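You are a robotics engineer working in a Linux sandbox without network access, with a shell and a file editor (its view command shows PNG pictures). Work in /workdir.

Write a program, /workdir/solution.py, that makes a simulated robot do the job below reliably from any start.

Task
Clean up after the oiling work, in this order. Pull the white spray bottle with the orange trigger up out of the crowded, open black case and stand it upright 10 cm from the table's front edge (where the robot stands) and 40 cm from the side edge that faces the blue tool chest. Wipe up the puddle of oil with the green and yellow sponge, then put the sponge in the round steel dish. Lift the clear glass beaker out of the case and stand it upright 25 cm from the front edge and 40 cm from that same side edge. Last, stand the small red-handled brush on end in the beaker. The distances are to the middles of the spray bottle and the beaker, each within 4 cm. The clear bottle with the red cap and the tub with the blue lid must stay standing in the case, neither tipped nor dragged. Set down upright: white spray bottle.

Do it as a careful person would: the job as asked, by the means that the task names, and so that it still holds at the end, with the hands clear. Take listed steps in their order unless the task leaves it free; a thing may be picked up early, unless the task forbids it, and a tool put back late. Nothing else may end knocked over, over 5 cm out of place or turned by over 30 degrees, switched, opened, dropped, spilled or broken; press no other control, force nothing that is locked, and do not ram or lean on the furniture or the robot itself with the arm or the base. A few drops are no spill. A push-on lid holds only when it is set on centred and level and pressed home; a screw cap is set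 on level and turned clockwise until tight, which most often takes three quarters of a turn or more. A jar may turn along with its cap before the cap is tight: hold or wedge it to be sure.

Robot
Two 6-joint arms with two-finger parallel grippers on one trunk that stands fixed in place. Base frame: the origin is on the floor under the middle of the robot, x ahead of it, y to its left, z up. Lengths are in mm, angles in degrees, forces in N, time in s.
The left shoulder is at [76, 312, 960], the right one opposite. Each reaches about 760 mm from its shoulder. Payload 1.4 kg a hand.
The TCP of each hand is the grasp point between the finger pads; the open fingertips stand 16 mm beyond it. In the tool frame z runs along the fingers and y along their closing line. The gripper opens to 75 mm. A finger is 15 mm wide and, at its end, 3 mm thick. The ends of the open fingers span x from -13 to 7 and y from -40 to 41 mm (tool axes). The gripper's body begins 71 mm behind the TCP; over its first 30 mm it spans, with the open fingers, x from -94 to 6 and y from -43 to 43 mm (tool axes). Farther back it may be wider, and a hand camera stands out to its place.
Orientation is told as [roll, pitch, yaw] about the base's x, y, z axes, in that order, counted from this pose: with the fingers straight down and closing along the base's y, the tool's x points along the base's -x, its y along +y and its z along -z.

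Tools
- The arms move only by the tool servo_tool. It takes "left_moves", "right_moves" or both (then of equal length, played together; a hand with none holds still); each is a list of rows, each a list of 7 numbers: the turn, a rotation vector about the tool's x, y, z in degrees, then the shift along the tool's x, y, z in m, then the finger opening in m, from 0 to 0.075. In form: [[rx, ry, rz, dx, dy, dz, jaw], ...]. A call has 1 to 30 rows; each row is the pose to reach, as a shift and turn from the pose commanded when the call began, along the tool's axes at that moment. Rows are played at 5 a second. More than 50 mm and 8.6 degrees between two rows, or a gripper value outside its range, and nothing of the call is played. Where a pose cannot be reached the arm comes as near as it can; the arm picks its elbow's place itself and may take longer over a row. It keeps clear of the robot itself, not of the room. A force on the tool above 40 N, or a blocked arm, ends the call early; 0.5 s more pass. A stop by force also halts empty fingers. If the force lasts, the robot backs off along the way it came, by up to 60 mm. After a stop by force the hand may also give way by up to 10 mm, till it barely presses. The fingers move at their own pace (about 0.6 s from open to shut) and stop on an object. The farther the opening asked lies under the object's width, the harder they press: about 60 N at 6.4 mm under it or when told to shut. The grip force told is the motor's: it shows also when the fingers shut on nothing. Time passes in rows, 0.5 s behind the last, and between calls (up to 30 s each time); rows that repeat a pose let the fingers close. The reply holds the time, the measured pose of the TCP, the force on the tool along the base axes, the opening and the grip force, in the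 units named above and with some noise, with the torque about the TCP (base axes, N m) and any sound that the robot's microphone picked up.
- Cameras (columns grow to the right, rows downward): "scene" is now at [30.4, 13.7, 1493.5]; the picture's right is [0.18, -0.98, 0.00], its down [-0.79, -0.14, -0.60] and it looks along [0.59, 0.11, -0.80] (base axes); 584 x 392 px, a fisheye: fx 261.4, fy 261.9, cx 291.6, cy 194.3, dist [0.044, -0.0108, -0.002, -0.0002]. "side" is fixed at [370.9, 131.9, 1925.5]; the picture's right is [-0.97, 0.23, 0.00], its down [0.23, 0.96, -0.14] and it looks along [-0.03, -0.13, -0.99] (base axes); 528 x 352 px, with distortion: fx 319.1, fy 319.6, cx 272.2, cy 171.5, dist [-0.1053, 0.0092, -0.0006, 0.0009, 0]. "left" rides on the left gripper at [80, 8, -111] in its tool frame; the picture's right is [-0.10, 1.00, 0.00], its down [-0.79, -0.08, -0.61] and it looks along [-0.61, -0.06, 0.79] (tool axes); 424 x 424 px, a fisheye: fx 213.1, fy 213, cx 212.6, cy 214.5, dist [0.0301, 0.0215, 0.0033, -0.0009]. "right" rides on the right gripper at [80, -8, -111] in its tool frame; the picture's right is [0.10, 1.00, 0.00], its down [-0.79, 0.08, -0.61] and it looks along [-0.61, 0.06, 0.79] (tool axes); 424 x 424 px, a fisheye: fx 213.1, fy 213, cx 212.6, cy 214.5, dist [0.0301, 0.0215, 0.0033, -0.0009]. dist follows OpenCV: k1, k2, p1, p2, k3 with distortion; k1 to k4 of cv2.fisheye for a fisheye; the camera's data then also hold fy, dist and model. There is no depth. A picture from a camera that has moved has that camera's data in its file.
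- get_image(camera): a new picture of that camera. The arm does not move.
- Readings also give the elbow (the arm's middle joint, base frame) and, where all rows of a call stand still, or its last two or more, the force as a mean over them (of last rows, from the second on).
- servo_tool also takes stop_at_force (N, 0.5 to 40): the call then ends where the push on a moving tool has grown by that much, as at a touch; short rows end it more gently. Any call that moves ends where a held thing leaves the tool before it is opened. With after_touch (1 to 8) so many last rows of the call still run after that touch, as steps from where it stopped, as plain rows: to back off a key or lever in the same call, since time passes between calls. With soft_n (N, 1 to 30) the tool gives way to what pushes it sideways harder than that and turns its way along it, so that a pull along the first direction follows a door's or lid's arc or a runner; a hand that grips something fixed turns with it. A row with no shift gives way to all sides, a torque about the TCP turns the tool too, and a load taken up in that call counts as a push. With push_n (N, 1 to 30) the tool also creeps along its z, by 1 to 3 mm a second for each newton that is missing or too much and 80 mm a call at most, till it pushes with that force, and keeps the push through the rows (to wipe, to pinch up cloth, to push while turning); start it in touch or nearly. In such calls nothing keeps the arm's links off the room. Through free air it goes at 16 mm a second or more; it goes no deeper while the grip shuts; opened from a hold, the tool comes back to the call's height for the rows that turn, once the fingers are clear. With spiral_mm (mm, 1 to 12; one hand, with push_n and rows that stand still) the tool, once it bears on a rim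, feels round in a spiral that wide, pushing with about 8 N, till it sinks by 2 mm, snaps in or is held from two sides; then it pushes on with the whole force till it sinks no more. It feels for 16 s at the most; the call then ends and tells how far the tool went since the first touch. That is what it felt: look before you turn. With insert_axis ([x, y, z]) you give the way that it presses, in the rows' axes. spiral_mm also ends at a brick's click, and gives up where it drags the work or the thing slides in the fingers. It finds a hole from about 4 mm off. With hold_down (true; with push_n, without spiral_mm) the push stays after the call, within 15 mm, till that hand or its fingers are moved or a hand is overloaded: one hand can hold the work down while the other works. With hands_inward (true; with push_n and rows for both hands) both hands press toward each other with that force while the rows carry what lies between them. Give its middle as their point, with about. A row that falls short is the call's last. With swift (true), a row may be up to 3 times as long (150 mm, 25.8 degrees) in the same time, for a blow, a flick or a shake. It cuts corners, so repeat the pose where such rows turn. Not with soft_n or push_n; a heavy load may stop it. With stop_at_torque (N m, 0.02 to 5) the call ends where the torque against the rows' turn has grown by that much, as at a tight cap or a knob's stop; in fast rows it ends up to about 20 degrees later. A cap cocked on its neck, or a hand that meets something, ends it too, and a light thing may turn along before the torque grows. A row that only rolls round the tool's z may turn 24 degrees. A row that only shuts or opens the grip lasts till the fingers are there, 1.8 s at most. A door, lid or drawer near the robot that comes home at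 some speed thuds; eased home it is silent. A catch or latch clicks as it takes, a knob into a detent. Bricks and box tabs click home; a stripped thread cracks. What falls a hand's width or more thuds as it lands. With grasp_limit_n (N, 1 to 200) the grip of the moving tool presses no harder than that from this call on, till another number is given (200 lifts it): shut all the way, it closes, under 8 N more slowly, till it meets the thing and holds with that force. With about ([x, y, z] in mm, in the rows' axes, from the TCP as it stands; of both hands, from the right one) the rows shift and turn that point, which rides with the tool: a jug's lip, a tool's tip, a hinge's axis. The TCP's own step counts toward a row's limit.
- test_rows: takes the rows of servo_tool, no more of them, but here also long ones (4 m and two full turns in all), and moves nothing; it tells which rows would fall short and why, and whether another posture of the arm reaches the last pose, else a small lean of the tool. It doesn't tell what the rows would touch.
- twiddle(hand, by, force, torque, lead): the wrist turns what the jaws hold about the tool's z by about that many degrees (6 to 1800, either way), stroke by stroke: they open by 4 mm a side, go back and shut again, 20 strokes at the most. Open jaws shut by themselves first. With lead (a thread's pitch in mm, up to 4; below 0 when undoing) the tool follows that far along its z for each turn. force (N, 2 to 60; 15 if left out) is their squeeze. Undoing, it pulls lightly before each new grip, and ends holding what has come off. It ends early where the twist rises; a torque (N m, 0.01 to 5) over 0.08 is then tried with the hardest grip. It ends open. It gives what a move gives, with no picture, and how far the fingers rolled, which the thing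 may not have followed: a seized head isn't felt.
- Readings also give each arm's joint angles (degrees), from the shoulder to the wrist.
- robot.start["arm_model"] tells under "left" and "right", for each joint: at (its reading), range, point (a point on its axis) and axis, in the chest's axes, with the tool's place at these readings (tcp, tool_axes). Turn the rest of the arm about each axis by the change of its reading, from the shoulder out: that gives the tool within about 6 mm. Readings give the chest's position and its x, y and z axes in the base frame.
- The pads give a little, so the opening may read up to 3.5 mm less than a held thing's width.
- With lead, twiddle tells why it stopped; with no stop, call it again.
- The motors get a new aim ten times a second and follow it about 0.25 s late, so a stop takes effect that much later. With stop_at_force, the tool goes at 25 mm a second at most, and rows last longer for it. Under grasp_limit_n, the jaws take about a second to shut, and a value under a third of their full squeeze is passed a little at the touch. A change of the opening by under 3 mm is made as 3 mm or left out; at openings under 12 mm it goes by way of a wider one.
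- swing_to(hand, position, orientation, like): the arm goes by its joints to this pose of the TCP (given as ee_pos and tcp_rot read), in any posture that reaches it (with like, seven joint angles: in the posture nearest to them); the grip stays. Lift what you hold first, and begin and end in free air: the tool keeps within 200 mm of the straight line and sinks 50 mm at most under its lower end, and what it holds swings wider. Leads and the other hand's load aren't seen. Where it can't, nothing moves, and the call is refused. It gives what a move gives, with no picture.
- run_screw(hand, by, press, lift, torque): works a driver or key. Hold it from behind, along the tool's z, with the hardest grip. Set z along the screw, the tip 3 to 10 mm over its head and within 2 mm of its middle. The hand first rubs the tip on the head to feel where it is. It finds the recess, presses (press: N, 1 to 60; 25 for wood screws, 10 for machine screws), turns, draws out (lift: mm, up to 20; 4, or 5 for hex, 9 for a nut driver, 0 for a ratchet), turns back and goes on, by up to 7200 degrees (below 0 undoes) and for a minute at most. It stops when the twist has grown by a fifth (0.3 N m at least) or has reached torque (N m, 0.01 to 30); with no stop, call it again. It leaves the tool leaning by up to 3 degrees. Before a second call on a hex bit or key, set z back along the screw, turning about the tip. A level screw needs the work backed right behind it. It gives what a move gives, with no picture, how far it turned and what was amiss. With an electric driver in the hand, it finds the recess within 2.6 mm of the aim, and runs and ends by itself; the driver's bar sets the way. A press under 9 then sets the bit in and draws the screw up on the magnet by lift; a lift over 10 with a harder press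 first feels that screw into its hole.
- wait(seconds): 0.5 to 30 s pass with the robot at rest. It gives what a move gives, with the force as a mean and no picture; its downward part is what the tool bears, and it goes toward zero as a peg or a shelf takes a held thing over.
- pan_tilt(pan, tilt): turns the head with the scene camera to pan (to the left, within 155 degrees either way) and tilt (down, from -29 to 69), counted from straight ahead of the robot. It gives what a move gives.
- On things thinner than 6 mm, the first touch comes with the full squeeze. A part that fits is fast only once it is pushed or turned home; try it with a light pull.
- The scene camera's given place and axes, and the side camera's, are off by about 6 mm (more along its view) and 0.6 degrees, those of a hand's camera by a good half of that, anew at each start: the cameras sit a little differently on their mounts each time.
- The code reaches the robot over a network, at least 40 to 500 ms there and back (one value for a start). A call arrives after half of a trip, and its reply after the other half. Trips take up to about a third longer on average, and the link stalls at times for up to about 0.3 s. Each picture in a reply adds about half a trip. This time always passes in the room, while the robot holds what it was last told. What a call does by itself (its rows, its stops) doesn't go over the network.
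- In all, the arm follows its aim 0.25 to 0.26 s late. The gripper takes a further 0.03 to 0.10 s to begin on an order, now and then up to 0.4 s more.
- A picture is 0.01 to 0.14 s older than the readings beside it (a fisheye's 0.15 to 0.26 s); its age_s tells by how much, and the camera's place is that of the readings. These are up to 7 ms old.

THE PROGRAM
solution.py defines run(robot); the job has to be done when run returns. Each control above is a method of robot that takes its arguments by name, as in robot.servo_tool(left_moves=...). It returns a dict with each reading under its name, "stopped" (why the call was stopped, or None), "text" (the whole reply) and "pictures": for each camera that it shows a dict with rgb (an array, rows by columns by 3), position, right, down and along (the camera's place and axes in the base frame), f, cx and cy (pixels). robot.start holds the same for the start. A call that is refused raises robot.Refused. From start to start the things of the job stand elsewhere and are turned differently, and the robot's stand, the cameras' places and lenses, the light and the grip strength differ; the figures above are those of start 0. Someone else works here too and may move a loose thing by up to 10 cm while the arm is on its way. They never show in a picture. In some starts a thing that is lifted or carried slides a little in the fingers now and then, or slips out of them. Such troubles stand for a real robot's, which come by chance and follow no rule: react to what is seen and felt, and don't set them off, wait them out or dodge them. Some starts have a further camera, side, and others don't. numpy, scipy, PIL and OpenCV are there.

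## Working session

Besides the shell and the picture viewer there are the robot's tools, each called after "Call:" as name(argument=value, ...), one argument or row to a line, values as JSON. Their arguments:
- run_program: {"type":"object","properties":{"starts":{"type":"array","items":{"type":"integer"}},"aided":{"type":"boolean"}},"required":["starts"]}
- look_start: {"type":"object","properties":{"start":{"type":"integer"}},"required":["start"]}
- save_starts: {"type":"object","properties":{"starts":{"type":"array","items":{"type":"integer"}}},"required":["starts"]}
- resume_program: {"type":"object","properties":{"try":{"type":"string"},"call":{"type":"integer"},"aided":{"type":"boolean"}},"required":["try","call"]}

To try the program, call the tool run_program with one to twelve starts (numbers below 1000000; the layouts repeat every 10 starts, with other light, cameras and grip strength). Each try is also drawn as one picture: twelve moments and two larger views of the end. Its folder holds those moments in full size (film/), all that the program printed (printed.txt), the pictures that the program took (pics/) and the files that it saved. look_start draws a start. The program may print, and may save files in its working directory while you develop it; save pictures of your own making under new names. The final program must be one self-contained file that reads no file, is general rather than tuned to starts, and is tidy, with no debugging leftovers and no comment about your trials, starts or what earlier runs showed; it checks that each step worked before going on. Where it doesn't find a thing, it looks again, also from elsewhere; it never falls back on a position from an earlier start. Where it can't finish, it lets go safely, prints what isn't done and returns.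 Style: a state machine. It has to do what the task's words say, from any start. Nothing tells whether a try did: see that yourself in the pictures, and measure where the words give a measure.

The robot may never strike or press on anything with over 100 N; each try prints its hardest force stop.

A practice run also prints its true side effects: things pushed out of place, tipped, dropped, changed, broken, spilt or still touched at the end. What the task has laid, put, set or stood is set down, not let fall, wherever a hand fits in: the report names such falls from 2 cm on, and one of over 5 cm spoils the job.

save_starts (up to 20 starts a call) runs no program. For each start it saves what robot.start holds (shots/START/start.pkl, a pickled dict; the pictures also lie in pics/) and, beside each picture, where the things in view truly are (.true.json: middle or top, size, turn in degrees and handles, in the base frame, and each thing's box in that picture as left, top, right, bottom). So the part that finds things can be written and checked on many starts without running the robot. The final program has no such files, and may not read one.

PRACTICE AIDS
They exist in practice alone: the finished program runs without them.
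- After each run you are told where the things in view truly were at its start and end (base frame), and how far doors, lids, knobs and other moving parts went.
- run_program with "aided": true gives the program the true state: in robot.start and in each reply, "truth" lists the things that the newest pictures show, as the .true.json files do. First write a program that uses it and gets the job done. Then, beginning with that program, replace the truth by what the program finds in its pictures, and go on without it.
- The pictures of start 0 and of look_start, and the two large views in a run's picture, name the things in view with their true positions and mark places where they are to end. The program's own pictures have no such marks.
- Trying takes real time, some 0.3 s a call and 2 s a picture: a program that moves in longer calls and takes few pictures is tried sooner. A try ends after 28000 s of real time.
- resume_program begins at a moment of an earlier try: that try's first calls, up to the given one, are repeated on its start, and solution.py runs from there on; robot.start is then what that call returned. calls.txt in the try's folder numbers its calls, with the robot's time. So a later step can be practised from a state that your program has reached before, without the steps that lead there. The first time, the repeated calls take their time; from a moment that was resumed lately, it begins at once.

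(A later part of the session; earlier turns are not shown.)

```bash
cd /workdir && cat src/40_arm.py
```

```text
# ------------------------------------------------------------------ arms

OPEN = 75.0


def skew(vector):
    return np.swapaxes(np.cross(vector[..., None, :], np.eye(3)), -1, -2)


def finger_points(jaw):
    """Points on the outline of both fingers, in tool axes."""
    points = []
    for z, back, thickness in ((16, -7, 3), (8, -14, 4), (0, -21, 6), (-16, -36, 11),
                               (-33, -52, 18), (-50, -76, 30), (-62, -100, 37)):
        for x in np.linspace(back, 6, 2 + (6 - back) // 22):
            points += [(x, side * (jaw / 2 + depth), z) for side in (-1, 1) for depth in (0, thickness)]
    return np.array(points, float)


# The rest of the hand as balls (x, y, z, radius) in tool axes: body, motor, camera and its stalk.
HAND_BALLS = np.array(
    [(x, y, -75, 13) for x in (-88, -60, -33, -6) for y in (-33, 0, 33)]
    + [(-44, 0, -112, 32), (-44, 0, -150, 36), (85, 0, -116, 24), (25, 0, -118, 12), (52, 0, -118, 12)],
    float)
PALM = patch([-100, -45, 6], [-50, -25, 0, 25, 50], [-62, -110])


@dataclass(frozen=True, eq=False)
class Load:
    """A thing in a hand; grip is the tool's pose in the thing's frame."""
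    kind: Kind
    grip: np.ndarray

    @property
    def points(self):
        return transform(invert(self.grip), self.kind.hull)


class Chain:
    """The kinematics of one arm, for many postures at a time."""

    def __init__(self, model, chest):
        moving = [index for index, (low, high) in enumerate(model["range"]) if high > low]
        self.moving = moving
        self.rest = np.array(model["at"], float)[moving]
        self.low, self.high = np.array(model["range"], float)[moving].T
        self.points = transform(chest, np.array(model["point"], float)[moving])
        axes = np.array(model["axis"], float)[moving] @ chest[:3, :3].T
        self.axes = axes / norm(axes)[:, None]
        self.tool = chest @ shift(model["tcp"]) @ turn(rotation_vector(np.array(model["tool_axes"]).T))
        # Below this the elbow is so straight that the hand can no longer be steered well.
        self.low[2] = 20.0

    def forward(self, joints):
        """The tool's pose, and a point and the axis of each joint."""
        angles = np.radians(joints - self.rest)[..., None, None]
        cross = skew(self.axes)
        links = shift(np.zeros(joints.shape + (3,)))
        links[..., :3, :3] += np.sin(angles) * cross + (1 - np.cos(angles)) * cross @ cross
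        links[..., :3, 3] = self.points - (links[..., :3, :3] @ self.points[..., None])[..., 0]
        for index in range(1, 6):
            links[..., index, :, :] = links[..., index - 1, :, :] @ links[..., index, :, :]
        points = (links[..., :3, :3] @ self.points[..., None])[..., 0] + position(links)
        return links[..., 5, :, :] @ self.tool, points, (links[..., :3, :3] @ self.axes[..., None])[..., 0]

    def jacobian(self, joints):
        """The tool's pose, and how a degree at each joint nudges it."""
        pose, points, axes = self.forward(joints)
        swing = np.radians(np.cross(axes, position(pose)[..., None, :] - points))
        return pose, np.swapaxes(np.concatenate([axes, swing], -1), -1, -2)

    def azimuth(self, place):
        """The direction in which a place lies from the shoulder."""
        offset = place[..., :2] - self.points[0, :2]
        return np.degrees(np.arctan2(offset[..., 1], offset[..., 0]))

    def posture(self, azimuth, *others):
        """Joint angles with the arm pointing in a direction."""
        first = np.asarray(azimuth, float) * np.sign(self.axes[0, 2])
        return np.stack(np.broadcast_arrays(first, *others), -1).astype(float)

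    def inverse(self, poses, joints=None):
        """Joint angles for poses, and their least distance from a limit (below 0: out of reach)."""
        if joints is None:
            joints = self.posture(self.azimuth(position(poses @ shift(-44, 0, -166))), 25, 90, 40, 90, 0)
        weights = np.array([3.0, 3.0, 3.0, 1.0, 1.0, 1.0])
        for _ in range(25):
            pose, jacobian = self.jacobian(joints)
            miss = difference(poses, pose) * weights
            if norm(miss).max() < 0.2:
                break
            jacobian = jacobian * weights[:, None]
            square = np.swapaxes(jacobian, -1, -2) @ jacobian + 0.03 * np.eye(6)
            step = np.linalg.solve(square, np.swapaxes(jacobian, -1, -2) @ miss[..., None])[..., 0]
            step *= 25 / np.maximum(abs(step).max(-1, keepdims=True), 25)
            joints = np.clip(joints + step, self.low, self.high)
        return joints, np.where(norm(miss) < 1.0, self.margin(joints), -norm(miss))

    def margin(self, joints):
        return np.minimum(joints - self.low, self.high - joints).min(-1)

    def balls(self, joints):
        """Wrist, forearm and upper arm as balls (x, y, z, radius)."""
        points = self.forward(joints)[1]
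        shoulder, elbow, wrist, swivel = (points[..., index, :] for index in range(1, 5))
        centres = [swivel, (swivel + wrist) / 2, (shoulder + elbow) / 2]
        centres += [elbow + part * (wrist - elbow) for part in np.linspace(0, 1, 6)]
        return at_height(np.stack(centres, -2), 45)


class Calibration:
    """A Kalman filter for how the hand and its camera truly lie against the readings.

    Its state holds an offset for each joint, a nudge of the whole arm and one of the camera.
    """

    PIVOT = np.array([450.0, 0.0, TABLE_Z])

    def __init__(self, chain):
        self.chain = chain
        self.state = np.zeros(18)
        self.spread = np.diag(np.array([1, 1, 1, 3, 3, 3] + [0.7] * 3 + [12] * 3
                                       + [0.3] * 3 + [2.5] * 3) ** 2)
        self.fixes = 0

    def _hand_effect(self, joints):
        pose, jacobian = self.chain.jacobian(joints)
        whole = np.tile(np.eye(6), pose.shape[:-2] + (1, 1))
        whole[..., 3:, :3] = -np.radians(skew(position(pose) - self.PIVOT))
        return np.concatenate([jacobian, whole], -1)

    def error(self, joints):
        """The nudge from the tool's reading to its true pose."""
        return self._hand_effect(joints) @ self.state[:12]

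    def mount(self, state=None):
        """The camera's displacement, in tool axes."""
        return nudged(np.eye(4), (self.state if state is None else state)[12:])

    def _update(self, effect, surprise, noise):
        gain = self.spread @ effect.T @ np.linalg.inv(effect @ self.spread @ effect.T + noise)
        self.state = self.state + gain @ surprise
        self.spread = self.spread - gain @ effect @ self.spread

    def learn_pose(self, joints, expected, seen, uncertainty):
        """Take in that the camera, expected at one pose, was found at another."""
        self.spread[:6, :6] += np.diag([0.06, 0.06, 0.06, 0.15, 0.15, 0.15]) ** 2
        tool = self.chain.forward(joints)[0]
        to_camera = np.eye(6)
        to_camera[3:, :3] = -np.radians(skew(position(expected) - position(tool)))
        effect = to_camera @ np.hstack([self._hand_effect(joints), np.kron(np.eye(2), tool[:3, :3])])
        noise = 4 * uncertainty + np.diag([0.15] * 3 + [0.7] * 3) ** 2
        self._update(effect, difference(seen, expected), noise)
        self.fixes += 1

    def learn_mount(self, view, camera, jaw):
        """Take in where the fingertips show; camera is its nominal pose in tool axes."""
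        for side in (-1, 1):
            tip = np.array([6, side * (jaw / 2 + 1.5), 16])
            expected = view.project(tip, self.mount() @ camera)
            seen = view.fingertip(expected)
            if seen is None:
                continue
            effect = np.stack([view.project(tip, self.mount(self.state + unit) @ camera) - expected
                               for unit in np.eye(18)], 1)
            noise = 1.5 ** 2 * np.eye(2)
            surprise = seen - expected
            if surprise @ np.linalg.solve(effect @ self.spread @ effect.T + noise, surprise) < 11:
                self._update(effect, surprise, noise)


class Link:
    """The robot together with its newest readings."""

    def __init__(self, robot):
        self.robot = robot
        self.readings = robot.start

    def call(self, control, **arguments):
        try:
            reply = getattr(self.robot, control)(**arguments)
        except self.robot.Refused as refusal:
            raise Trouble(f"{control} was refused: {refusal}") from refusal
        if "left_ee_pos" in reply:
            self.readings = reply
        return reply

    def picture(self, camera):
        return View(self.call("get_image", camera=camera)["pictures"][camera])


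class Arm:
    """One arm, moved by true poses."""

    def __init__(self, link, name):
        self.link, self.name = link, name
        start = link.readings
        chest = shift(start["chest position"]) @ turn(rotation_vector(np.array(start["chest axes"]).T))
        self.chain = Chain(start["arm_model"][name], chest)
        self.calibration = Calibration(self.chain)
        self.jaw = OPEN
        self.load = None
        outwards = 1 if name == "left" else -1
        self.parked = self.chain.posture(65 * outwards, -10, 90, 70, 90, 0)

    def read(self, what):
        return np.array(self.link.readings[f"{self.name}_{what}"], float)

    @property
    def joints(self):
        return self.read("joint angles")[self.chain.moving]

    @property
    def reading(self):
        angles = Rotation.from_euler("xyz", self.read("tcp_rot"), degrees=True)
        return shift(self.read("ee_pos")) @ turn(angles.as_rotvec(degrees=True)) @ FINGERS_DOWN

    @property
    def pose(self):
        return nudged(self.reading, self.calibration.error(self.joints))

    def pose_at(self, joints):
        return nudged(self.chain.forward(joints)[0], self.calibration.error(joints))

    def as_read(self, poses, joints):
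        return nudged(poses, -self.calibration.error(joints))

    def solve(self, poses):
        """Joint angles for true poses, and their margins."""
        joints = self.chain.inverse(poses)[0]
        return self.chain.inverse(self.as_read(poses, joints), joints)

    def play(self, readings, hold=1, **options):
        """Play poses, given as they are to read, one a row; returns why it stopped, if it did."""
        for first in range(0, len(readings), 24):
            steps = invert(self.reading) @ readings[first:first + 24]
            rows = [[*rotation_vector(step), *position(step) / 1000, self.jaw / 1000] for step in steps]
            rows = np.array(rows + rows[-1:] * hold).round(5).tolist()
            stopped = self.link.call("servo_tool", **{f"{self.name}_moves": rows}, **options)["stopped"]
            if stopped:
                return stopped
        return None

    def follow(self, corners, step=30.0, step_angle=6.0, **options):
        """Go straight from one true pose to the next; returns why it stopped, if it did."""
        ends = [self.pose, *corners]
        poses = np.concatenate([line(start, end, step, step_angle) for start, end in zip(ends, corners)])
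        joints, margins = self.solve(poses)
        if margins.min() < -12:
            raise Trouble(f"the {self.name} arm cannot reach along its way")
        return self.play(self.as_read(poses, joints), **options)

    def sweep(self, postures, step=36.0, **options):
        """Go through a close series of postures; returns why it stopped, if it did."""
        poses = self.chain.forward(postures)[0]
        changes = difference(poses[1:], poses[:-1])
        rows = np.maximum(norm(changes[:, 3:]), 5.5 * norm(changes[:, :3])) / step + 1e-6
        rows = np.concatenate([[0], rows.cumsum()])
        marks = np.linspace(0, rows[-1], int(rows[-1]) + 2)
        marks = np.sort(np.concatenate([marks[1:], (marks[[0, -2]] + marks[[1, -1]]) / 2]))
        joints = np.stack([np.interp(marks, rows, angles) for angles in postures.T], 1)
        return self.play(self.chain.forward(joints)[0], **options)

    def settle(self, target, tolerance=1.5):
        """Correct what sag and friction have left of the way to a pose."""
        for _ in range(3):
            miss = difference(target, self.pose)
            if norm(miss[3:]) < tolerance and norm(miss[:3]) < 1.0:
                break
            stopped = self.follow([target], step=10)
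            if stopped:
                return stopped
        return None

    def creep(self, target, step=14.0, tolerance=1.5):
        """Go straight to a pose in short calls, each making up for what the last one missed."""
        for pose in line(self.pose, target, step):
            stopped = self.follow([pose], step=8)
            if stopped:
                return stopped
        return self.settle(target, tolerance)

    def set_jaw(self, jaw, **options):
        self.jaw = jaw
        return self.play(self.reading[None], hold=4, **options)

    def look(self, table):
        """A picture from the hand, posed by the wood grain or else by the calibration."""
        view = self.link.picture(self.name)
        calibration = self.calibration
        _before = self.pose #DEV
        camera = invert(self.reading) @ view.pose
        view.pose = self.pose @ calibration.mount() @ camera
        gap = float(self.read("finger_gap"))
        if gap > self.jaw - 2 and self.jaw > 30:
            calibration.learn_mount(view, camera, gap)
        view.pose = self.pose @ calibration.mount() @ camera
        fingers = finger_points(gap)
        for part in (fingers[fingers[:, 1] < 0], fingers[fingers[:, 1] > 0], PALM):
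            view.hide(transform(self.pose, part))
        if self.load and not self.load.kind.walls:
            view.hide(transform(self.pose, self.load.points))
        found = table.register(view, search=False) if calibration.fixes else None
        found = found or table.register(view, search=True)
        if found:
            calibration.learn_pose(self.joints, view.pose, *found)
        view.pose = self.pose @ calibration.mount() @ camera
        view.registered = found is not None
        keep('view', pose=view.pose, open=view.open > 0, tool=self.pose, load=self.load and self.load.kind.name) #DEV
        note(self.name, 'look', view.registered, np.array(getattr(view, 'match', [0, 0, 0])) * [100, 10, .001], 'jump', difference(self.pose, _before)) #DEV
        return view
```

```bash
cd /workdir && cat src/50_plan.py src/60_job.py
```

```text
# ------------------------------------------------------------------ planning

SHOULDERS = np.array([[60.0, 300.0, 940.0], [60.0, -300.0, 940.0]])
CLUTTER = 22.0


def shortfall(value, wanted):
    """0 from the wanted value on, growing to 1 at zero."""
    return np.maximum(1 - value / wanted, 0) ** 2


class Planner:
    """Rates poses of one arm and finds its ways between the things and the other arm."""

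    def __init__(self, arm, other, things, jaw=None, load=None):
        self.arm, self.things, self.load = arm, things, load
        self.other = np.vstack([other.chain.balls(other.joints), self._hand(other.pose, other.jaw)])
        self.jaw = arm.jaw if jaw is None else jaw

    @staticmethod
    def _hand(poses, jaw):
        balls = np.vstack([at_height(finger_points(jaw), 0), HAND_BALLS])
        centres = transform(poses, balls[:, :3])
        return np.concatenate([centres, np.broadcast_to(balls[:, 3:], centres[..., :1].shape)], -1)

    def clearance(self, joints, working=False):
        """The room round the arm; working fingers and their load may come down to the table."""
        poses = self.arm.pose_at(joints)
        hand = self._hand(poses, self.jaw)
        if self.load:
            hand = np.concatenate([hand, at_height(transform(poses, self.load.points), 0)], -2)
        balls = np.concatenate([hand, self.arm.chain.balls(joints)], -2)
        centres, radii = balls[..., :3], balls[..., 3]
        height = centres[..., 2] - radii - TABLE_Z
        gaps = [np.where(radii > 0, height - 10, np.inf) if working else height - CLUTTER]
        gaps += [thing.distance(centres) - radii for thing in self.things]
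        gaps += [norm(centres - ball[:3]) - ball[3] - radii - 20 for ball in self.other[::4]]
        gaps.append(norm(centres[..., :2]) - radii - 150)
        gaps = [np.min(gaps, (0, -1))]
        gaps += [(norm(hand[..., :3] - shoulder) - hand[..., 3] - 105).min(-1) for shoulder in SHOULDERS]
        return np.min(gaps, 0)

    def rate(self, poses, room=30.0, working=True):
        """How awkward each pose is; infinite where it is out of reach or touches something."""
        joints, margins = self.arm.solve(poses)
        costs = np.full(margins.shape, np.inf)
        reached = margins > 2.5
        gaps = self.clearance(joints[reached], working)
        costs[reached] = np.where(gaps > room / 7, 2 * shortfall(gaps, room)
                                  + shortfall(margins[reached], 18), np.inf)
        return costs

    def _bent_way(self, postures_of, spread, length):
        """The postures of the direct way, bent by a few sine waves until it is clear."""
        parts = np.linspace(0, 1, int(np.clip(length / 18, 6, 40)))[:, None]
        waves = np.sin(np.pi * parts * [1, 2, 3]) / [1, 2, 3]
        random = np.random.default_rng(0)
        bends = np.zeros((1, 3, len(spread)))
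        for attempt in range(9):
            joints, margins = postures_of(parts, waves @ bends)
            gaps = self.clearance(joints)
            wanted = np.minimum(30, np.minimum(gaps[0, 0] + length * parts / 3,
                                               gaps[0, -1] + length * (1 - parts) / 3))[:, 0]
            lack = np.maximum(wanted - gaps, 0) + 3 * np.maximum(np.minimum(margins[0, 0], 2) - margins, 0)
            costs = (lack ** 2).mean(1) + 2 * ((bends / spread) ** 2).sum((1, 2))
            best = costs.argmin()
            if lack[best].max() < 4 + attempt:
                break
            bends = bends[best] + spread * 0.8 ** attempt * random.normal(size=(40, 3, len(spread))) \
                * np.linspace(0, 1, 40)[:, None, None]
        note('way', attempt, 'len', round(length), 'lack', lack[best].max().round(1), 'gap', gaps[best].min().round(1), 'margin', margins[best].min().round(1)) #DEV
        if (gaps[best] < np.minimum(wanted - 5, 8)).any() or margins[best].min() < min(margins[0, 0], 0) - 1:
            raise Trouble(f"the {self.arm.name} arm has no clear way")
        return joints[best]

    def way_to_posture(self, goal):
        """A way by the joints."""
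        start, chain = self.arm.joints, self.arm.chain

        def postures_of(parts, bends):
            joints = start + parts * (goal - start) + bends
            return joints, chain.margin(joints)

        poses = chain.forward(np.linspace(start, goal, 8))[0]
        length = norm(np.diff(transform(poses, HAND_BALLS[:, :3]), axis=0)).sum(0).max()
        return self._bent_way(postures_of, np.array([14.0, 14, 14, 14, 10, 14]), length)

    def level_way(self, goal):
        """A way on which the load stays upright and low."""
        start = self.arm.pose
        change = difference(goal, start)

        def postures_of(parts, bends):
            changes = parts * change + bends @ np.eye(6)[2:]
            return self.arm.solve(nudged(start, changes))

        length = norm(change[3:]) + 2 * norm(change[:3])
        return self._bent_way(postures_of, np.array([12.0, 40, 40, 12]), length)
# ------------------------------------------------------------------ the job

@dataclass(frozen=True, eq=False)
class Handling:
    """How a kind of thing is taken.

    grips: the tool's poses in the thing's frame, with a cost for each. jaw: the opening before
    and after. widths: between which openings it is held. hover, lift: heights over the grip.
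    """
    grips: np.ndarray
    costs: np.ndarray
    jaw: float
    force: float
    widths: tuple
    hover: float
    lift: float


def grips(place, leans, best=0.0, spins=(0,)):
    """Grips across a thing's y axis, either way round, and what their leans cost."""
    choices = list(itertools.product(spins, (0, 180), leans))
    poses = [turn(0, 0, spin) @ tool_pose(place, yaw, lean) @ shift(4, 0, 0)
             for spin, yaw, lean in choices]
    return np.array(poses), np.array([((lean - best) / 45) ** 2 for *_, lean in choices])


HANDLING = {
    SPRAY: Handling(*grips((0, 0, 208), range(-30, 31, 10)), 60, 60, (15, 30), 60, 48),
    SPONGE: Handling(*grips((0, 0, 26), range(-20, 46, 5)), OPEN, 12, (25, 69), 65, 50),
    BEAKER: Handling(*grips((0, 34, 86), range(-20, 31, 10), spins=range(0, 360, 15)),
                     36, 30, (-1, 12), 75, 48),
    BRUSH: Handling(*grips((-54, 0, 18), range(-40, 41, 10)), 55, 45, (12, 28), 60, 60),
}
SPOTS = {SPRAY: (100, 400), BEAKER: (250, 400)}


class Job:
    """What is known of the table, and the steps of the work."""

    def __init__(self, robot):
        self.link = Link(robot)
        self.left, self.right = self.arms = Arm(self.link, "left"), Arm(self.link, "right")
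        self.table = None
        self.things = {}

    # ---- moving

    def planner(self, arm, without=(), **options):
        other = self.left if arm is self.right else self.right
        things = [thing for kind, thing in self.things.items() if kind not in without]
        return Planner(arm, other, things, **{"load": arm.load, **options})

    @staticmethod
    def unhindered(stopped):
        if stopped:
            raise Trouble(f"a move was stopped: {stopped}")

    def travel(self, arm, pose):
        way = self.planner(arm).way_to_posture(arm.solve(pose)[0])
        self.unhindered(arm.sweep(way, step=24 if arm.load else 36) or arm.settle(pose, 3))

    def park(self, arm):
        if abs(arm.joints - arm.parked).max() > 6:
            self.unhindered(arm.sweep(self.planner(arm).way_to_posture(arm.parked)))

    # ---- seeing

    def floor(self, place):
        """The height of what a thing stands on at a place."""
        case = self.things.get(CASE)
        return 3.0 if case and case.distance(np.array([*place, TABLE_Z + 10])) < 0 else 0.0

    def sight(self, kind, views, within=None):
        """Locate a thing, anywhere or near where it was; tells whether it was found."""
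        known, places = self.things.get(kind), self.table.places
        if known and within:
            places = places[norm(places - known.place) < within]
        for other in self.things.values():
            if other.kind not in (kind, CASE) and kind is not CASE:
                places = places[other.distance(at_height(places, TABLE_Z + 8)) > 12]
        thing = locate(kind, views, places)
        if kind is not CASE and self.floor(thing.place):
            thing = locate(kind, views, places[norm(places - thing.place) < 30], self.floor(thing.place))
        note('sight', kind.name, round(thing.score, 2), thing.place, yaw_of(thing.pose).round(), 'err', _error(self, thing)) #DEV
        if thing.score < kind.enough:
            return False
        if known and kind.period == 180 and abs(wrap(yaw_of(thing.pose) - yaw_of(known.pose))) > 90:
            thing = replace(thing, pose=thing.pose @ turn(0, 0, 180))
        self.things[kind] = thing
        return True

    def oil_in(self, views):
        """The places on the table that show oil."""
        cells = self.table.CELLS
        oil = np.mean([view.at(view.layers["yellow"], cells) for view in views], 0) > 0.2
        oil &= (self.table.inside > 5) & (cells[..., 0] < 750)
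        for thing in self.things.values():
            oil &= thing.distance(cells + 5 * UP) > 12
        return oil.astype(np.uint8)

    def find_puddle(self, views):
        oil = cv2.morphologyEx(self.oil_in(views), cv2.MORPH_OPEN, disc(3))
        count, labels, stats, _ = cv2.connectedComponentsWithStats(oil)
        if count < 2:
            raise Trouble("no puddle is in sight")
        self.puddle = cv2.dilate((labels == 1 + stats[1:, 4].argmax()).astype(np.uint8), disc(2))

    def view_from_hand(self, arm, target, earlier=()):
        """A picture of a point, from a side that the earlier views did not have."""
        azimuth = arm.chain.azimuth(target)
        choices = list(itertools.product(range(-90, 91, 15), (0, 15, 30, 45), (130, 180, 230)))
        poses = np.array([tool_pose(target, azimuth + yaw, lean) @ shift(-100 if arm.load else -25, 0, -back)
                          for yaw, lean, back in choices])
        costs = self.planner(arm).rate(poses, room=60 if arm.calibration.fixes else 120, working=False)
        costs += [(yaw / 150) ** 2 + (lean / 60) ** 2 + ((back - 200) / 120) ** 2 for yaw, lean, back in choices]
        cameras = transform(poses, HAND_BALLS[-3:-2, :3])[:, 0]
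        for view in earlier:
            costs += 3 * shortfall(norm(cameras - position(view.pose)), 250)
        if not np.isfinite(costs.min()):
            raise Trouble(f"the {arm.name} hand finds no place to look from")
        self.travel(arm, poses[costs.argmin()])
        return arm.look(self.table)

    def survey(self):
        """Clear the head camera's sight and find the table and the things on it."""
        self.link.call("pan_tilt", pan=0, tilt=58)
        for arm in self.arms:
            x, y, z = position(arm.pose)
            self.unhindered(arm.follow([tool_pose([x, y, max(z + 40, 1000)], 0, 20)]))
            self.unhindered(arm.sweep(np.linspace(arm.joints, arm.parked, 20)))
        views = [self.link.picture("scene") for _ in range(2)]
        self.table = Table(views)
        keep('table', corner=self.table.corner) #DEV
        for kind in (CASE, BOTTLE, SPRAY, TUB, SPONGE, BRUSH, DISH):
            self.sight(kind, views)
        self.scene = views

    # ---- handling

    def places_for(self, kind):
        """The poses in which a thing may be set down where it belongs, with a cost for each."""
        if kind is BRUSH:
            choices = list(itertools.product(range(0, 360, 15), (-12, 0, 12)))
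            foot = raised(self.things[BEAKER].pose, 4)
            poses = [foot @ turn(0, 0, yaw) @ turn(0, 90 + tilt, 0) @ shift(-83, 0, -6) for yaw, tilt in choices]
            return np.array(poses), np.array([abs(tilt) / 30 for _, tilt in choices])
        place = self.things[DISH].place if kind is SPONGE else self.table.spot(*SPOTS[kind])
        yaws = np.arange(0, 360, 15)
        return raised(on_table(*place, yaws), 12 * (kind is SPONGE)), np.zeros(len(yaws))

    def rate_places(self, arm, kind, grip):
        """How awkward each place for a thing is with this grip."""
        handling = HANDLING[kind]
        places, costs = self.places_for(kind)
        planner = self.planner(arm, without=(kind, DISH) if kind is SPONGE else (kind,), jaw=handling.jaw, load=None)
        poses = places @ grip
        costs = costs + planner.rate(poses) + planner.rate(raised(poses, 110 if kind is BRUSH else handling.hover))
        if kind is BRUSH:
            costs += planner.rate(poses @ shift(0, 0, -45))
        return places, costs

    def choose_grip(self, arm, kind):
        """The grip with which a thing is best taken and set down again."""
        handling = HANDLING[kind]
        poses = self.things[kind].pose @ handling.grips
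        planner = self.planner(arm, without=(kind,), jaw=handling.jaw)
        costs = handling.costs + planner.rate(poses) + planner.rate(raised(poses, handling.hover))
        best, least = None, np.inf
        for index in np.argsort(costs):
            if costs[index] < least:
                cost = costs[index] + self.rate_places(arm, kind, handling.grips[index])[1].min()
                if cost < least:
                    best, least = handling.grips[index], cost
        if best is None:
            raise Trouble(f"the {arm.name} hand has no grip for the {kind.name}")
        note('grip', kind.name, round(least, 2), best[:3].ravel()) #DEV
        return best

    def take(self, arm, kind):
        """Go over a thing, look again, grasp it and lift it."""
        handling = HANDLING[kind]
        for _ in range(4):
            expected = self.things[kind]
            grip = self.choose_grip(arm, kind)
            arm.jaw = OPEN
            self.travel(arm, raised(expected.pose @ grip, handling.hover))
            if not self.sight(kind, [arm.look(self.table)], within=130):
                raise Trouble(f"the {kind.name} is not where it was")
            change = difference(self.things[kind].pose, expected.pose)
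            if norm(change[3:]) < 15 and abs(change[2]) < 12:
                break
        else:
            raise Trouble(f"the {kind.name} does not keep its place")
        pose = self.things[kind].pose @ grip
        arm.jaw = handling.jaw
        self.unhindered(arm.settle(raised(pose, 40), 1.2))
        note('above', difference(arm.pose, raised(pose, 40))) #DEV
        self.unhindered(arm.creep(pose))
        note('settled', difference(arm.pose, pose), arm.read('ft_force')) #DEV
        self.link.picture(arm.name) #DEV
        arm.set_jaw(0, grasp_limit_n=handling.force)
        note('shut', difference(arm.pose, pose), arm.read('ft_force'), arm.read('finger_gap'), arm.read('finger_force')) #DEV
        arm.load = Load(kind, invert(self.things.pop(kind).pose) @ arm.pose)
        self.check_hold(arm)
        lifted = raised(arm.pose, handling.lift)
        self.unhindered(arm.creep(lifted, 17, 3))
        note('lifted', difference(arm.pose, lifted), arm.read('ft_force'), arm.read('finger_gap')) #DEV
        self.check_hold(arm)

    def check_hold(self, arm):
        least, most = HANDLING[arm.load.kind].widths
        if not least < arm.read("finger_gap") < most:
            raise Trouble(f"the {arm.load.kind.name} is not between the fingers")

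    def touch_down(self, arm, pose):
        """Lower the load until it bears on something; tells how far over this pose that is."""
        height, lag = arm.pose[2, 3] - pose[2, 3], 0.0
        while lag < np.clip(height - 6, 7, 22):
            if height < -25:
                raise Trouble(f"the {arm.load.kind.name} finds nothing to stand on")
            depth = np.clip(height - 12, 5, 14)
            self.unhindered(arm.follow([raised(pose, height - depth)], step=5))
            sunk = height - (arm.pose[2, 3] - pose[2, 3])
            height -= sunk
            lag = lag + depth - sunk if sunk < 0.45 * depth else 0.0
            note('lower', round(lag, 1), difference(arm.pose, pose), arm.read('ft_force')) #DEV
        return height

    def put(self, arm):
        """Carry the load to its place, set it down and let go."""
        kind, grip = arm.load.kind, arm.load.grip
        handling = HANDLING[kind]
        places, costs = self.rate_places(arm, kind, grip)
        costs += (norm(difference(places @ grip, arm.pose)[:, :3]) / 120) ** 2
        place = places[costs.argmin()]
        pose = place @ grip
        above = raised(pose, 110 if kind is BRUSH else 50 if kind is SPONGE else handling.lift)
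        note('put', kind.name, costs.min().round(2), arm.solve(pose)) #DEV
        if kind in SPOTS:
            self.unhindered(arm.sweep(self.planner(arm).level_way(above), step=20) or arm.settle(above, 3))
        else:
            self.travel(arm, above)
        self.check_hold(arm)
        view = arm.look(self.table)
        if kind is SPONGE:
            self.sight(DISH, [view], 130)
            places = self.places_for(kind)[0]
            place = places[costs.argmin()]; pose = place @ grip; above = raised(pose, 50)
        self.unhindered(arm.settle(above))
        self.touch_down(arm, pose)
        self.link.picture(arm.name) #DEV
        arm.set_jaw(handling.jaw)
        note('open', difference(arm.pose, pose), arm.read('ft_force')) #DEV
        arm.load = None
        self.things[kind] = Thing(kind, place)
        away = arm.pose @ shift(0, 0, -45) if kind is BRUSH else raised(arm.pose, handling.hover)
        self.unhindered(arm.creep(away, 20, 4))
        note('away', difference(arm.pose, away)) #DEV
        arm.jaw = OPEN



    def wiping_path(self, arm, oil):
        """The tool's poses on a zigzag of the sponge over these places."""
        planner = self.planner(arm)
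        best, least = None, np.inf
        for yaw in range(0, 360, 15):
            frame = on_table(*oil.mean(0)[:2], yaw)
            local = transform(invert(frame), oil)[:, :2]
            middle = (local.max(0) + local.min(0)) / 2
            half = np.maximum(np.ptp(local, axis=0) / 2 + 12 - [44, 28], 20)
            lanes = np.linspace(-half[1], half[1], 2 + int(half[1] / 18))
            corners = [(x * (-1) ** lane, y) for lane, y in enumerate(lanes) for x in (half[0], -half[0])]
            shrunk = np.array(corners)[:, None] * np.linspace(1, 0, 8)[:, None] + middle
            sponges = frame @ shift(at_height(shrunk, 0))
            costs = planner.rate(sponges @ arm.load.grip, room=28) + np.linspace(0, 4, 8)
            cost = costs.min(1).mean() + (abs(wrap(yaw - yaw_of(arm.pose @ invert(arm.load.grip)))) / 200) ** 2
            if cost < least:
                best, least = sponges[np.arange(len(corners)), costs.argmin(1)], cost
        if best is None:
            raise Trouble("the sponge cannot get at the oil")
        note('wipe', round(least, 2), yaw_of(best[0]), position(best)[:, :2].ravel()) #DEV
        return best @ arm.load.grip

    def wipe(self, arm):
        """Wipe over the puddle until no oil shows."""
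        oil = self.table.CELLS[self.puddle > 0]
        middle = oil.mean(0)
        for _ in range(4):
            path = self.wiping_path(arm, oil)
            self.travel(arm, raised(path[0], 40))
            self.check_hold(arm)
            path = raised(path, self.touch_down(arm, path[0]) + 3)
            for corner in path[1:]:
                self.unhindered(arm.creep(corner, 22, 8))
                note('corner', difference(arm.pose, corner), arm.read('ft_force'), arm.read('finger_gap')) #DEV
            self.unhindered(arm.creep(raised(path[-1], 45), 23, 6))
            self.check_hold(arm)
            view = self.view_from_hand(arm, middle)
            left = self.oil_in([view]) & cv2.dilate(self.puddle, disc(4))
            note('left', left.sum(), view.at(view.open, self.table.CELLS[self.puddle > 0]).mean()) #DEV
            if left.sum() < 5:
                return
            oil = self.table.CELLS[left > 0]
        raise Trouble("oil is left on the table")
```

```bash
cd /workdir && for f in dev/e6.py dev/wrap.py dev/aid.py dev/lib.py dev/fake.py dev/t_plan.py dev/data.py dev/t_find.py dev/mont.py dev/events.py; do echo "=== $f"; cat $f; done; ls runs; ls runs/* | head -60
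```

```text
=== dev/e6.py
def run(robot):
    job = Job(robot)
    L, R = job.arms
    try:
        job.survey(); job.find_puddle(job.scene)
        views = []
        for _ in range(3):
            views.append(job.view_from_hand(L, position(job.things[CASE].pose) + [0, -30, 110], views))
            for kind in (SPRAY, BOTTLE, TUB, BEAKER): job.sight(kind, views, 130)
        job.take(L, SPRAY); job.put(L); job.sight(SPRAY, [L.look(job.table)], 130)
        job.park(L); job.link.picture('scene')
        v = job.view_from_hand(R, position(job.things[SPONGE].pose) + [40, 60, 0])
        for k in (SPONGE, BRUSH, DISH): job.sight(k, [v], 130)
        job.take(R, SPONGE); job.wipe(R); job.put(R); R.look(job.table); job.park(R); job.link.picture('scene')
        job.sight(BEAKER, [job.view_from_hand(L, position(job.things[BEAKER].pose) + [0, 0, 60])], 130)
        job.take(L, BEAKER); job.put(L); job.sight(BEAKER, [L.look(job.table)], 130)
        job.park(L); job.link.picture('scene')
        v = job.view_from_hand(R, (position(job.things[BEAKER].pose) + position(job.things[BRUSH].pose)) / 2)
        for k in (BRUSH, BEAKER): job.sight(k, [v], 130)
        job.take(R, BRUSH); R.look(job.table); job.put(R); R.look(job.table); job.park(R); job.link.picture('scene')
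    except Trouble as t:
        print('TROUBLE', t); note('TROUBLE', t)
        for c in ('scene', 'left', 'right'): job.link.picture(c)
=== dev/wrap.py


# ---- development wrapper
import pickle as _pickle, sys as _sys, traceback as _tb
class _Rec:
    def __init__(s,r): s._r=r; s.start=r.start; s.Refused=r.Refused; s.log=[('start',{},r.start)]
    def __getattr__(s,n):
        f=getattr(s._r,n)
        def g(**k):
            r=f(**k); s.log.append((n,k,r)); return r
        return g
_NOTES=[]; _REC=None
def note(*a):
    with open('debug.txt','a') as f, np.printoptions(precision=1,suppress=True,linewidth=220):
        print(len(_REC.log)-1,*a,file=f)
def keep(kind,**k): _NOTES.append((len(_REC.log)-1,kind,k))
_run=run
def run(robot):
    global _REC
    _REC=_Rec(robot)
    try: _run(_REC)
    finally:
        _pickle.dump(_REC.log,open('log.pkl','wb')); _pickle.dump(_NOTES,open('notes.pkl','wb'))
_NAMES={SPRAY:'degreaser bottle',SPONGE:'sponge',BRUSH:'grease brush',DISH:'parts dish',BEAKER:'measuring beaker',BOTTLE:'white spirit bottle',TUB:'grease lid',CASE:'zip case'}
def _truth(name):
    for n,k,r in reversed(_REC.log):
        for t in r.get('truth') or []:
            if t['name']==name: return t
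def _true_pose(job,kind):
    t=_truth(_NAMES[kind]); f=_truth('table front')
    if not t or not f: return None
    x,y=t['centre'][:2]; yaw=t.get('yaw',0); a=np.radians(yaw)
    if kind is SPRAY: x+=6.5*np.cos(a); y+=6.5*np.sin(a); yaw+=180
    if kind is BEAKER: x-=2*np.cos(a); y-=2*np.sin(a); yaw=0
    c=np.array(f['top'][:2])-[150,894]
    return job.table.corner@shift(x-c[0],y-c[1],0)@turn(0,0,yaw)
def _error(job,thing):
    p=_true_pose(job,thing.kind)
    return None if p is None else np.r_[thing.place-position(p)[:2],wrap(yaw_of(thing.pose)-yaw_of(p))*(thing.kind.period==360)]
=== dev/aid.py
_sight=Job.sight
def _aided(self,kind,views,within=None):
    old=self.things.get(kind); ok=_sight(self,kind,views,within)
    if kind in (BEAKER,SPRAY,DISH):
        p=_true_pose(self,kind)
        if not ok or norm(self.things[kind].place-position(p)[:2])>11 or (kind is SPRAY and abs(_error(self,self.things[kind])[2])>12):
            note('AID',kind.name); self.things[kind]=Thing(kind,raised(p,self.floor(position(p)[:2])))
        return True
    return ok
Job.sight=_aided
=== dev/lib.py
import glob,sys,pickle,json,time,os
sys.path.insert(0,'/workdir/dev')
from mont import mont
exec(compile(''.join(open(f).read() for f in sorted(glob.glob('/workdir/src/*.py'))),'sol','exec'))
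np.set_printoptions(precision=1,suppress=True,linewidth=200)
def shot(s):
    d=pickle.load(open(f'/workdir/shots/{s}/start.pkl','rb')); T={}
    for f in glob.glob(f'/workdir/shots/{s}/pics/*.true.json'):
        for t in json.load(open(f))['things']: T[t['name']]=t
    return d,T
def true_corner(T): return np.array(T['table front']['top'][:2])-[150,894]
def load(run):
    log=pickle.load(open(f'/workdir/runs/{run}/log.pkl','rb')); notes=pickle.load(open(f'/workdir/runs/{run}/notes.pkl','rb')); return log,notes
def views_of(run):
    log,notes=load(run); poses={i:k['pose'] for i,kind,k in notes if kind=='view'}; out=[]
    for i,(n,k,r) in enumerate(log):
        if n=='get_image':
            v=View(r['pictures'][k['camera']]); v.name=k['camera']; v.index=i; v.truth={t['name']:t for t in r.get('truth',[])}
            if i in poses: v.pose=poses[i]
            out.append(v)
    return out
def bgr(v): return v.rgb.astype(np.uint8)[...,::-1].copy()
def rect(v,origin,ex,ey,xs,ys,gamma=1,line=20):
    P=origin+xs[None,:,None]*np.array(ex)+ys[:,None,None]*np.array(ey)
    im=cv2.remap(v.rgb,v.project(P).astype(np.float32),None,cv2.INTER_CUBIC); im=(255*(np.clip(im,0,255)/255)**gamma).astype(np.uint8)[...,::-1].copy()
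    if line:
      for a,ax in ((xs,0),(ys,1)):
        for val in range(int(np.ceil(a.min()/line))*line,int(a.max())+1,line):
            k=int(np.argmin(abs(a-val))); sl=im[::3,k] if ax==0 else im[k,::3]; sl[:]=(0,0,255) if val==0 else (255,200,0)
    return im
KINDS={'degreaser bottle':SPRAY,'sponge':SPONGE,'grease brush':BRUSH,'parts dish':DISH,'measuring beaker':BEAKER,'white spirit bottle':BOTTLE,'grease lid':TUB,'zip case':CASE}
def true_state(name,t):
    x,y=t['centre'][:2]; yaw=t.get('yaw',0); a=np.radians(yaw)
    if name=='degreaser bottle': x+=6.5*np.cos(a); y+=6.5*np.sin(a); yaw+=180
    if name=='measuring beaker': x-=2*np.cos(a); y-=2*np.sin(a)
    if name=='sponge':
        c=np.array(t['corners'])[:,:2]; yaw=np.nan
        for i in range(4):
            e=c[i]-c[i-1]
            if abs(norm(e)-89.5)<2.5: yaw=heading(e)
    return np.array([x,y,yaw])
def note(*a): pass
def keep(*a,**k): pass
=== dev/fake.py
from lib import *
import copy
def set_joints(job,arm,q):
    r=job.link.readings=dict(job.link.readings); j=np.zeros(7); j[arm.chain.moving]=q; r[arm.name+'_joint angles']=j.tolist()
    P=arm.chain.forward(q)[0]; r[arm.name+'_ee_pos']=position(P).tolist(); r[arm.name+'_tcp_rot']=Rotation.from_matrix((P@invert(FINGERS_DOWN))[:3,:3]).as_euler('xyz',degrees=True).tolist()
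def fake_job(s):
    d,T=shot(s)
    class R: start=d
    job=Job(R); tb=Table.__new__(Table); tb.corner=on_table(*true_corner(T)); job.table=tb
    for n,k in KINDS.items():
        st=true_state(n,T[n]); job.things[k]=Thing(k,raised(on_table(*st),3*(k in (SPRAY,BEAKER,BOTTLE,TUB))))
    for a in job.arms: set_joints(job,a,a.parked)
    return job
def placed(job,*kinds):
    for k in kinds:
        job.things[k]=Thing(k,on_table(*job.table.spot(*SPOTS[k]),100) if k in SPOTS else raised(job.things[DISH].pose,14))
=== dev/t_plan.py
from fake import *
for s in range(10):
    job=fake_job(s); L,R=job.arms; h=HANDLING[SPRAY]
    poses=job.things[SPRAY].pose@h.grips; pl=job.planner(L,without=(SPRAY,),jaw=h.jaw)
    if s in (7,9,6):
        for P in (poses,raised(poses,60)):
            q,m=L.solve(P); print(s,'margin',m.round(),'gap',pl.clearance(q,True).round())
        print([job.rate_places(L,SPRAY,g)[1].min().round(1) for g in h.grips])
for s in (6,8):
    job=fake_job(s); L,R=job.arms; placed(job,SPRAY); h=HANDLING[SPONGE]
    poses=job.things[SPONGE].pose@h.grips; pl=job.planner(R,without=(SPONGE,),jaw=h.jaw)
    for P in (poses,raised(poses,65)):
        q,m=R.solve(P); print(s,'margin',m.round(),'gap',pl.clearance(q,True).round())
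    print(np.array([job.rate_places(R,SPONGE,g)[1].min().round(1) for g in h.grips]))
    for lean in (30,35,40,45,50,55): print(lean,[R.solve(tool_pose([*job.things[DISH].place,z],0,lean))[0][2].round() for z in (780,830)])
# brush: which leans can be placed, by beaker place
for s in (9,1,0,4,6,7):
    job=fake_job(s); L,R=job.arms; placed(job,SPRAY,SPONGE,BEAKER); h=HANDLING[BRUSH]
    for a in (R,L): print(s,job.things[BEAKER].place,a.name,np.array([job.rate_places(a,BRUSH,g)[1].min().round(1) for g in h.grips]))
=== dev/data.py
from lib import *
def build(run):
    log,notes=load(run); N={i:k for i,kind,k in notes if kind=='view'}; corner=[k['corner'] for i,kind,k in notes if kind=='table'][0]
    truth={}; out=[]; rd=log[0][2]; T0=shot(int(run.split('start')[1])%10)[1]; truth.update(T0); c0=true_corner(T0)
    for i,(n,k,r) in enumerate(log):
        if 'left_ee_pos' in r: rd=r
        for t in r.get('truth') or []: truth[t['name']]=t
        if n!='get_image' or (k['camera']!='scene' and i not in N): continue
        pic=r['pictures'][k['camera']]; states={}
        for nm in KINDS:
            st=true_state(nm,truth[nm]); t=truth[nm]
            z=t['foot_top_z'][0] if 'foot_top_z' in t else t['top_z']-32
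            if nm=='grease lid': z=743
            states[nm]=(corner@shift(st[0]-c0[0],st[1]-c0[1],z-740)@turn(0,0,np.nan_to_num(st[2])),t.get('tilt',0))
        out.append(dict(run=run,i=i,cam=k['camera'],pic=pic,pose=N[i]['pose'] if i in N else None,open=N[i]['open'] if i in N else None,load=N[i].get('load') if i in N else None,tool=N[i]['tool'] if i in N else None,states=states,corner=corner,raw=dict(truth)))
    return out
def view(d):
    v=View(d['pic'])
    if d['pose'] is not None: v.pose=d['pose']; v.open=d['open'].astype(np.float32)
    return v
def dataset(pattern='0[01][0-9]_*'):
    D=[]
    for p in sorted(glob.glob('/workdir/runs/'+pattern)):
        run=os.path.basename(p)
        if int(run[:3])<7 or not os.path.exists(p+'/notes.pkl'): continue
        if not os.path.exists(p+'/data.pkl'): pickle.dump(build(run),open(p+'/data.pkl','wb'))
        D+=pickle.load(open(p+'/data.pkl','rb'))
    return D
NAME={k:n for n,k in KINDS.items()}
def standing(d,nm): P,tilt=d['states'][nm]; return P[2,3]<746 and (tilt or 0)<4
def crop(v,P,kind,size=150,half=None,marks=None):
    px=v.project(transform(P,kind.hull)); c=(px.max(0)+px.min(0))/2; h=half or np.ptp(px,axis=0).max()*.65+4
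    M=np.array([[size/2/h,0,size/2-c[0]*size/2/h],[0,size/2/h,size/2-c[1]*size/2/h]])
    im=cv2.warpAffine((v.rgb*(.6+.4*v.open[...,None])).astype(np.uint8)[...,::-1].copy(),M,(size,size),flags=cv2.INTER_CUBIC)
    if marks is not None:
        for p in v.project(marks): cv2.circle(im,tuple((M@[*p,1]).round().astype(int)),1,(0,0,255),-1)
    return im
if __name__=='__main__':
    D=dataset(); print(len(D)); nm=sys.argv[1]; kind=KINDS[nm]; ims=[]; lab=[]
    for d in D:
        if not standing(d,nm): continue
        v=view(d); P=d['states'][nm][0]; pts=transform(P,kind.hull)
        if v.at(v.open,pts).mean()<.55 or (d['cam']!='scene' and norm(position(P)-position(v.pose))>450): continue
        ims.append(crop(v,P,kind,160)); lab.append('%s.%s %d%s'%(d['run'][1:3],d['run'][9:],d['i'],d['cam'][0]))
    k=np.linspace(0,len(ims)-1,min(len(ims),36)).astype(int); print(len(ims))
    mont([ims[i] for i in k],12,labels=[lab[i] for i in k])
=== dev/t_find.py
from lib import *
runs=sys.argv[2:]; only=sys.argv[1].split(',')
for run in runs:
    V=views_of(run); tb=Table(V[:2]); T=shot(int(run.split('start')[1])%10)[1]; off=position(tb.corner)[:2]-true_corner(T)
    allp=transform(tb.corner,at_height(grid(np.arange(0,560,4),np.arange(0,900,4)).reshape(-1,2),0))[:,:2]
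    for name,kind in KINDS.items():
        if only!=['all'] and kind.name.split()[0] not in only: continue
        ts=true_state(name,T[name]); ts[:2]+=off; out=[]; t0=time.time()
        for v in V[1:]:
            th=locate(kind,[v],allp[norm(allp-ts[:2])<(130 if v.name!='scene' else 2000)],3 if kind in (SPRAY,BEAKER,BOTTLE,TUB) else 0)
            e=np.r_[th.place-ts[:2],wrap(yaw_of(th.pose)-ts[2],kind.period) if kind.period else 0]
            if th.score>.15 and (norm(e[:2])<20 or th.score>kind.enough-.1): out.append('%s%d %.2f(%.0f,%.0f%s)'%(v.name[0],v.index,th.score,e[0],e[1],',%.0f'%e[2] if kind.period else ''))
        print(run[-7:],kind.name,'%.1fs'%((time.time()-t0)/len(V)),*out)
=== dev/mont.py
import sys,cv2,numpy as np
def mont(files,cols,out='/workdir/v/a.png',scale=1,labels=None):
    ims=[]
    for i,f in enumerate(files):
        im=cv2.imread(f) if isinstance(f,str) else np.ascontiguousarray(f)
        if scale!=1: im=cv2.resize(im,None,fx=scale,fy=scale,interpolation=cv2.INTER_CUBIC if scale>1 else cv2.INTER_AREA)
        lab=labels[i] if labels else (f.split('/')[-1][:-4] if isinstance(f,str) else '')
        cv2.putText(im,str(lab),(4,14),0,.45,(0,255,255),1); ims.append(im)
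    h=max(i.shape[0] for i in ims); w=max(i.shape[1] for i in ims)
    ims=[cv2.copyMakeBorder(i,0,h-i.shape[0],0,w-i.shape[1],0) for i in ims]
    while len(ims)%cols: ims.append(ims[0]*0)
    cv2.imwrite(out,np.vstack([np.hstack(ims[i:i+cols]) for i in range(0,len(ims),cols)]))
if __name__=='__main__': mont(sys.argv[3:],int(sys.argv[1]),scale=float(sys.argv[2]))
=== dev/events.py
from lib import *
# things that change place while not in a closed hand, and changes of the place in the hand
for run in sys.argv[1:]:
    log,notes=load(run); last={}; rel={}; out=[]; rd=log[0][2]
    for i,(n,k,r) in enumerate(log):
        if 'left_ee_pos' in r: rd=r
        for t in r.get('truth') or []:
            nm=t['name']
            if nm not in KINDS or 'centre' not in t: continue
            c=np.array(t['centre']); hand=None
            for a in ('left','right'):
                if rd[a+'_finger_force']>3 and norm(np.array(rd[a+'_ee_pos'])-c)<125 and nm in ('degreaser bottle','sponge','measuring beaker','grease brush') and {'left':nm in('degreaser bottle','measuring beaker'),'right':nm in('sponge','grease brush')}[a]: hand=a
            dmin=min(norm(np.array(rd[a+'_ee_pos'])-c) for a in ('left','right'))
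            if hand:
                R=Rotation.from_euler('xyz',rd[hand+'_tcp_rot'],degrees=True).as_matrix()@FINGERS_DOWN[:3,:3]; p=R.T@(c-rd[hand+'_ee_pos'])
                if nm in rel and norm(p-rel[nm])>4.5: out.append(f'{i} t{rd["t"]:.0f} slide {nm[-6:]} {p-rel[nm]} tilt {t.get("tilt")} gap {rd[hand+"_finger_gap"]}')
                rel[nm]=p
            else:
                rel.pop(nm,None)
                if nm in last and norm(c-last[nm][0])>4.5: out.append(f'{last[nm][1]}-{i} t{rd["t"]:.0f} moved {nm[-6:]} {last[nm][0]}->{c} tilt {t.get("tilt")} hand at {last[nm][2]:.0f}->{dmin:.0f}')
            last[nm]=(c,i,dmin)
    print(run,*out[:14],sep='\n   ')
002_start0
003_start1
003_start13
003_start6
004_start6
006_start11
006_start23
006_start37
006_start8
007_start0
008_start0
009_start3
009_start7
010_start0
010_start1
010_start7
011_start17
011_start2
011_start3
011_start4
011_start5
011_start6
011_start8
011_start9
runs/002_start0:
calls.txt
film
film.png
log.pkl
pics
printed.txt
solution.py

runs/003_start1:
calls.txt
film
film.png
log.pkl
pics
printed.txt
solution.py

runs/003_start13:
calls.txt
film
film.png
log.pkl
pics
printed.txt
solution.py

runs/003_start6:
calls.txt
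film
film.png
log.pkl
pics
printed.txt
solution.py

runs/004_start6:
calls.txt
film
film.png
log.pkl
pics
printed.txt
solution.py

runs/006_start11:
calls.txt
debug.txt
film
film.png
log.pkl
notes.pkl
pics
printed.txt
solution.py

runs/006_start23:
calls.txt
debug.txt
film
```

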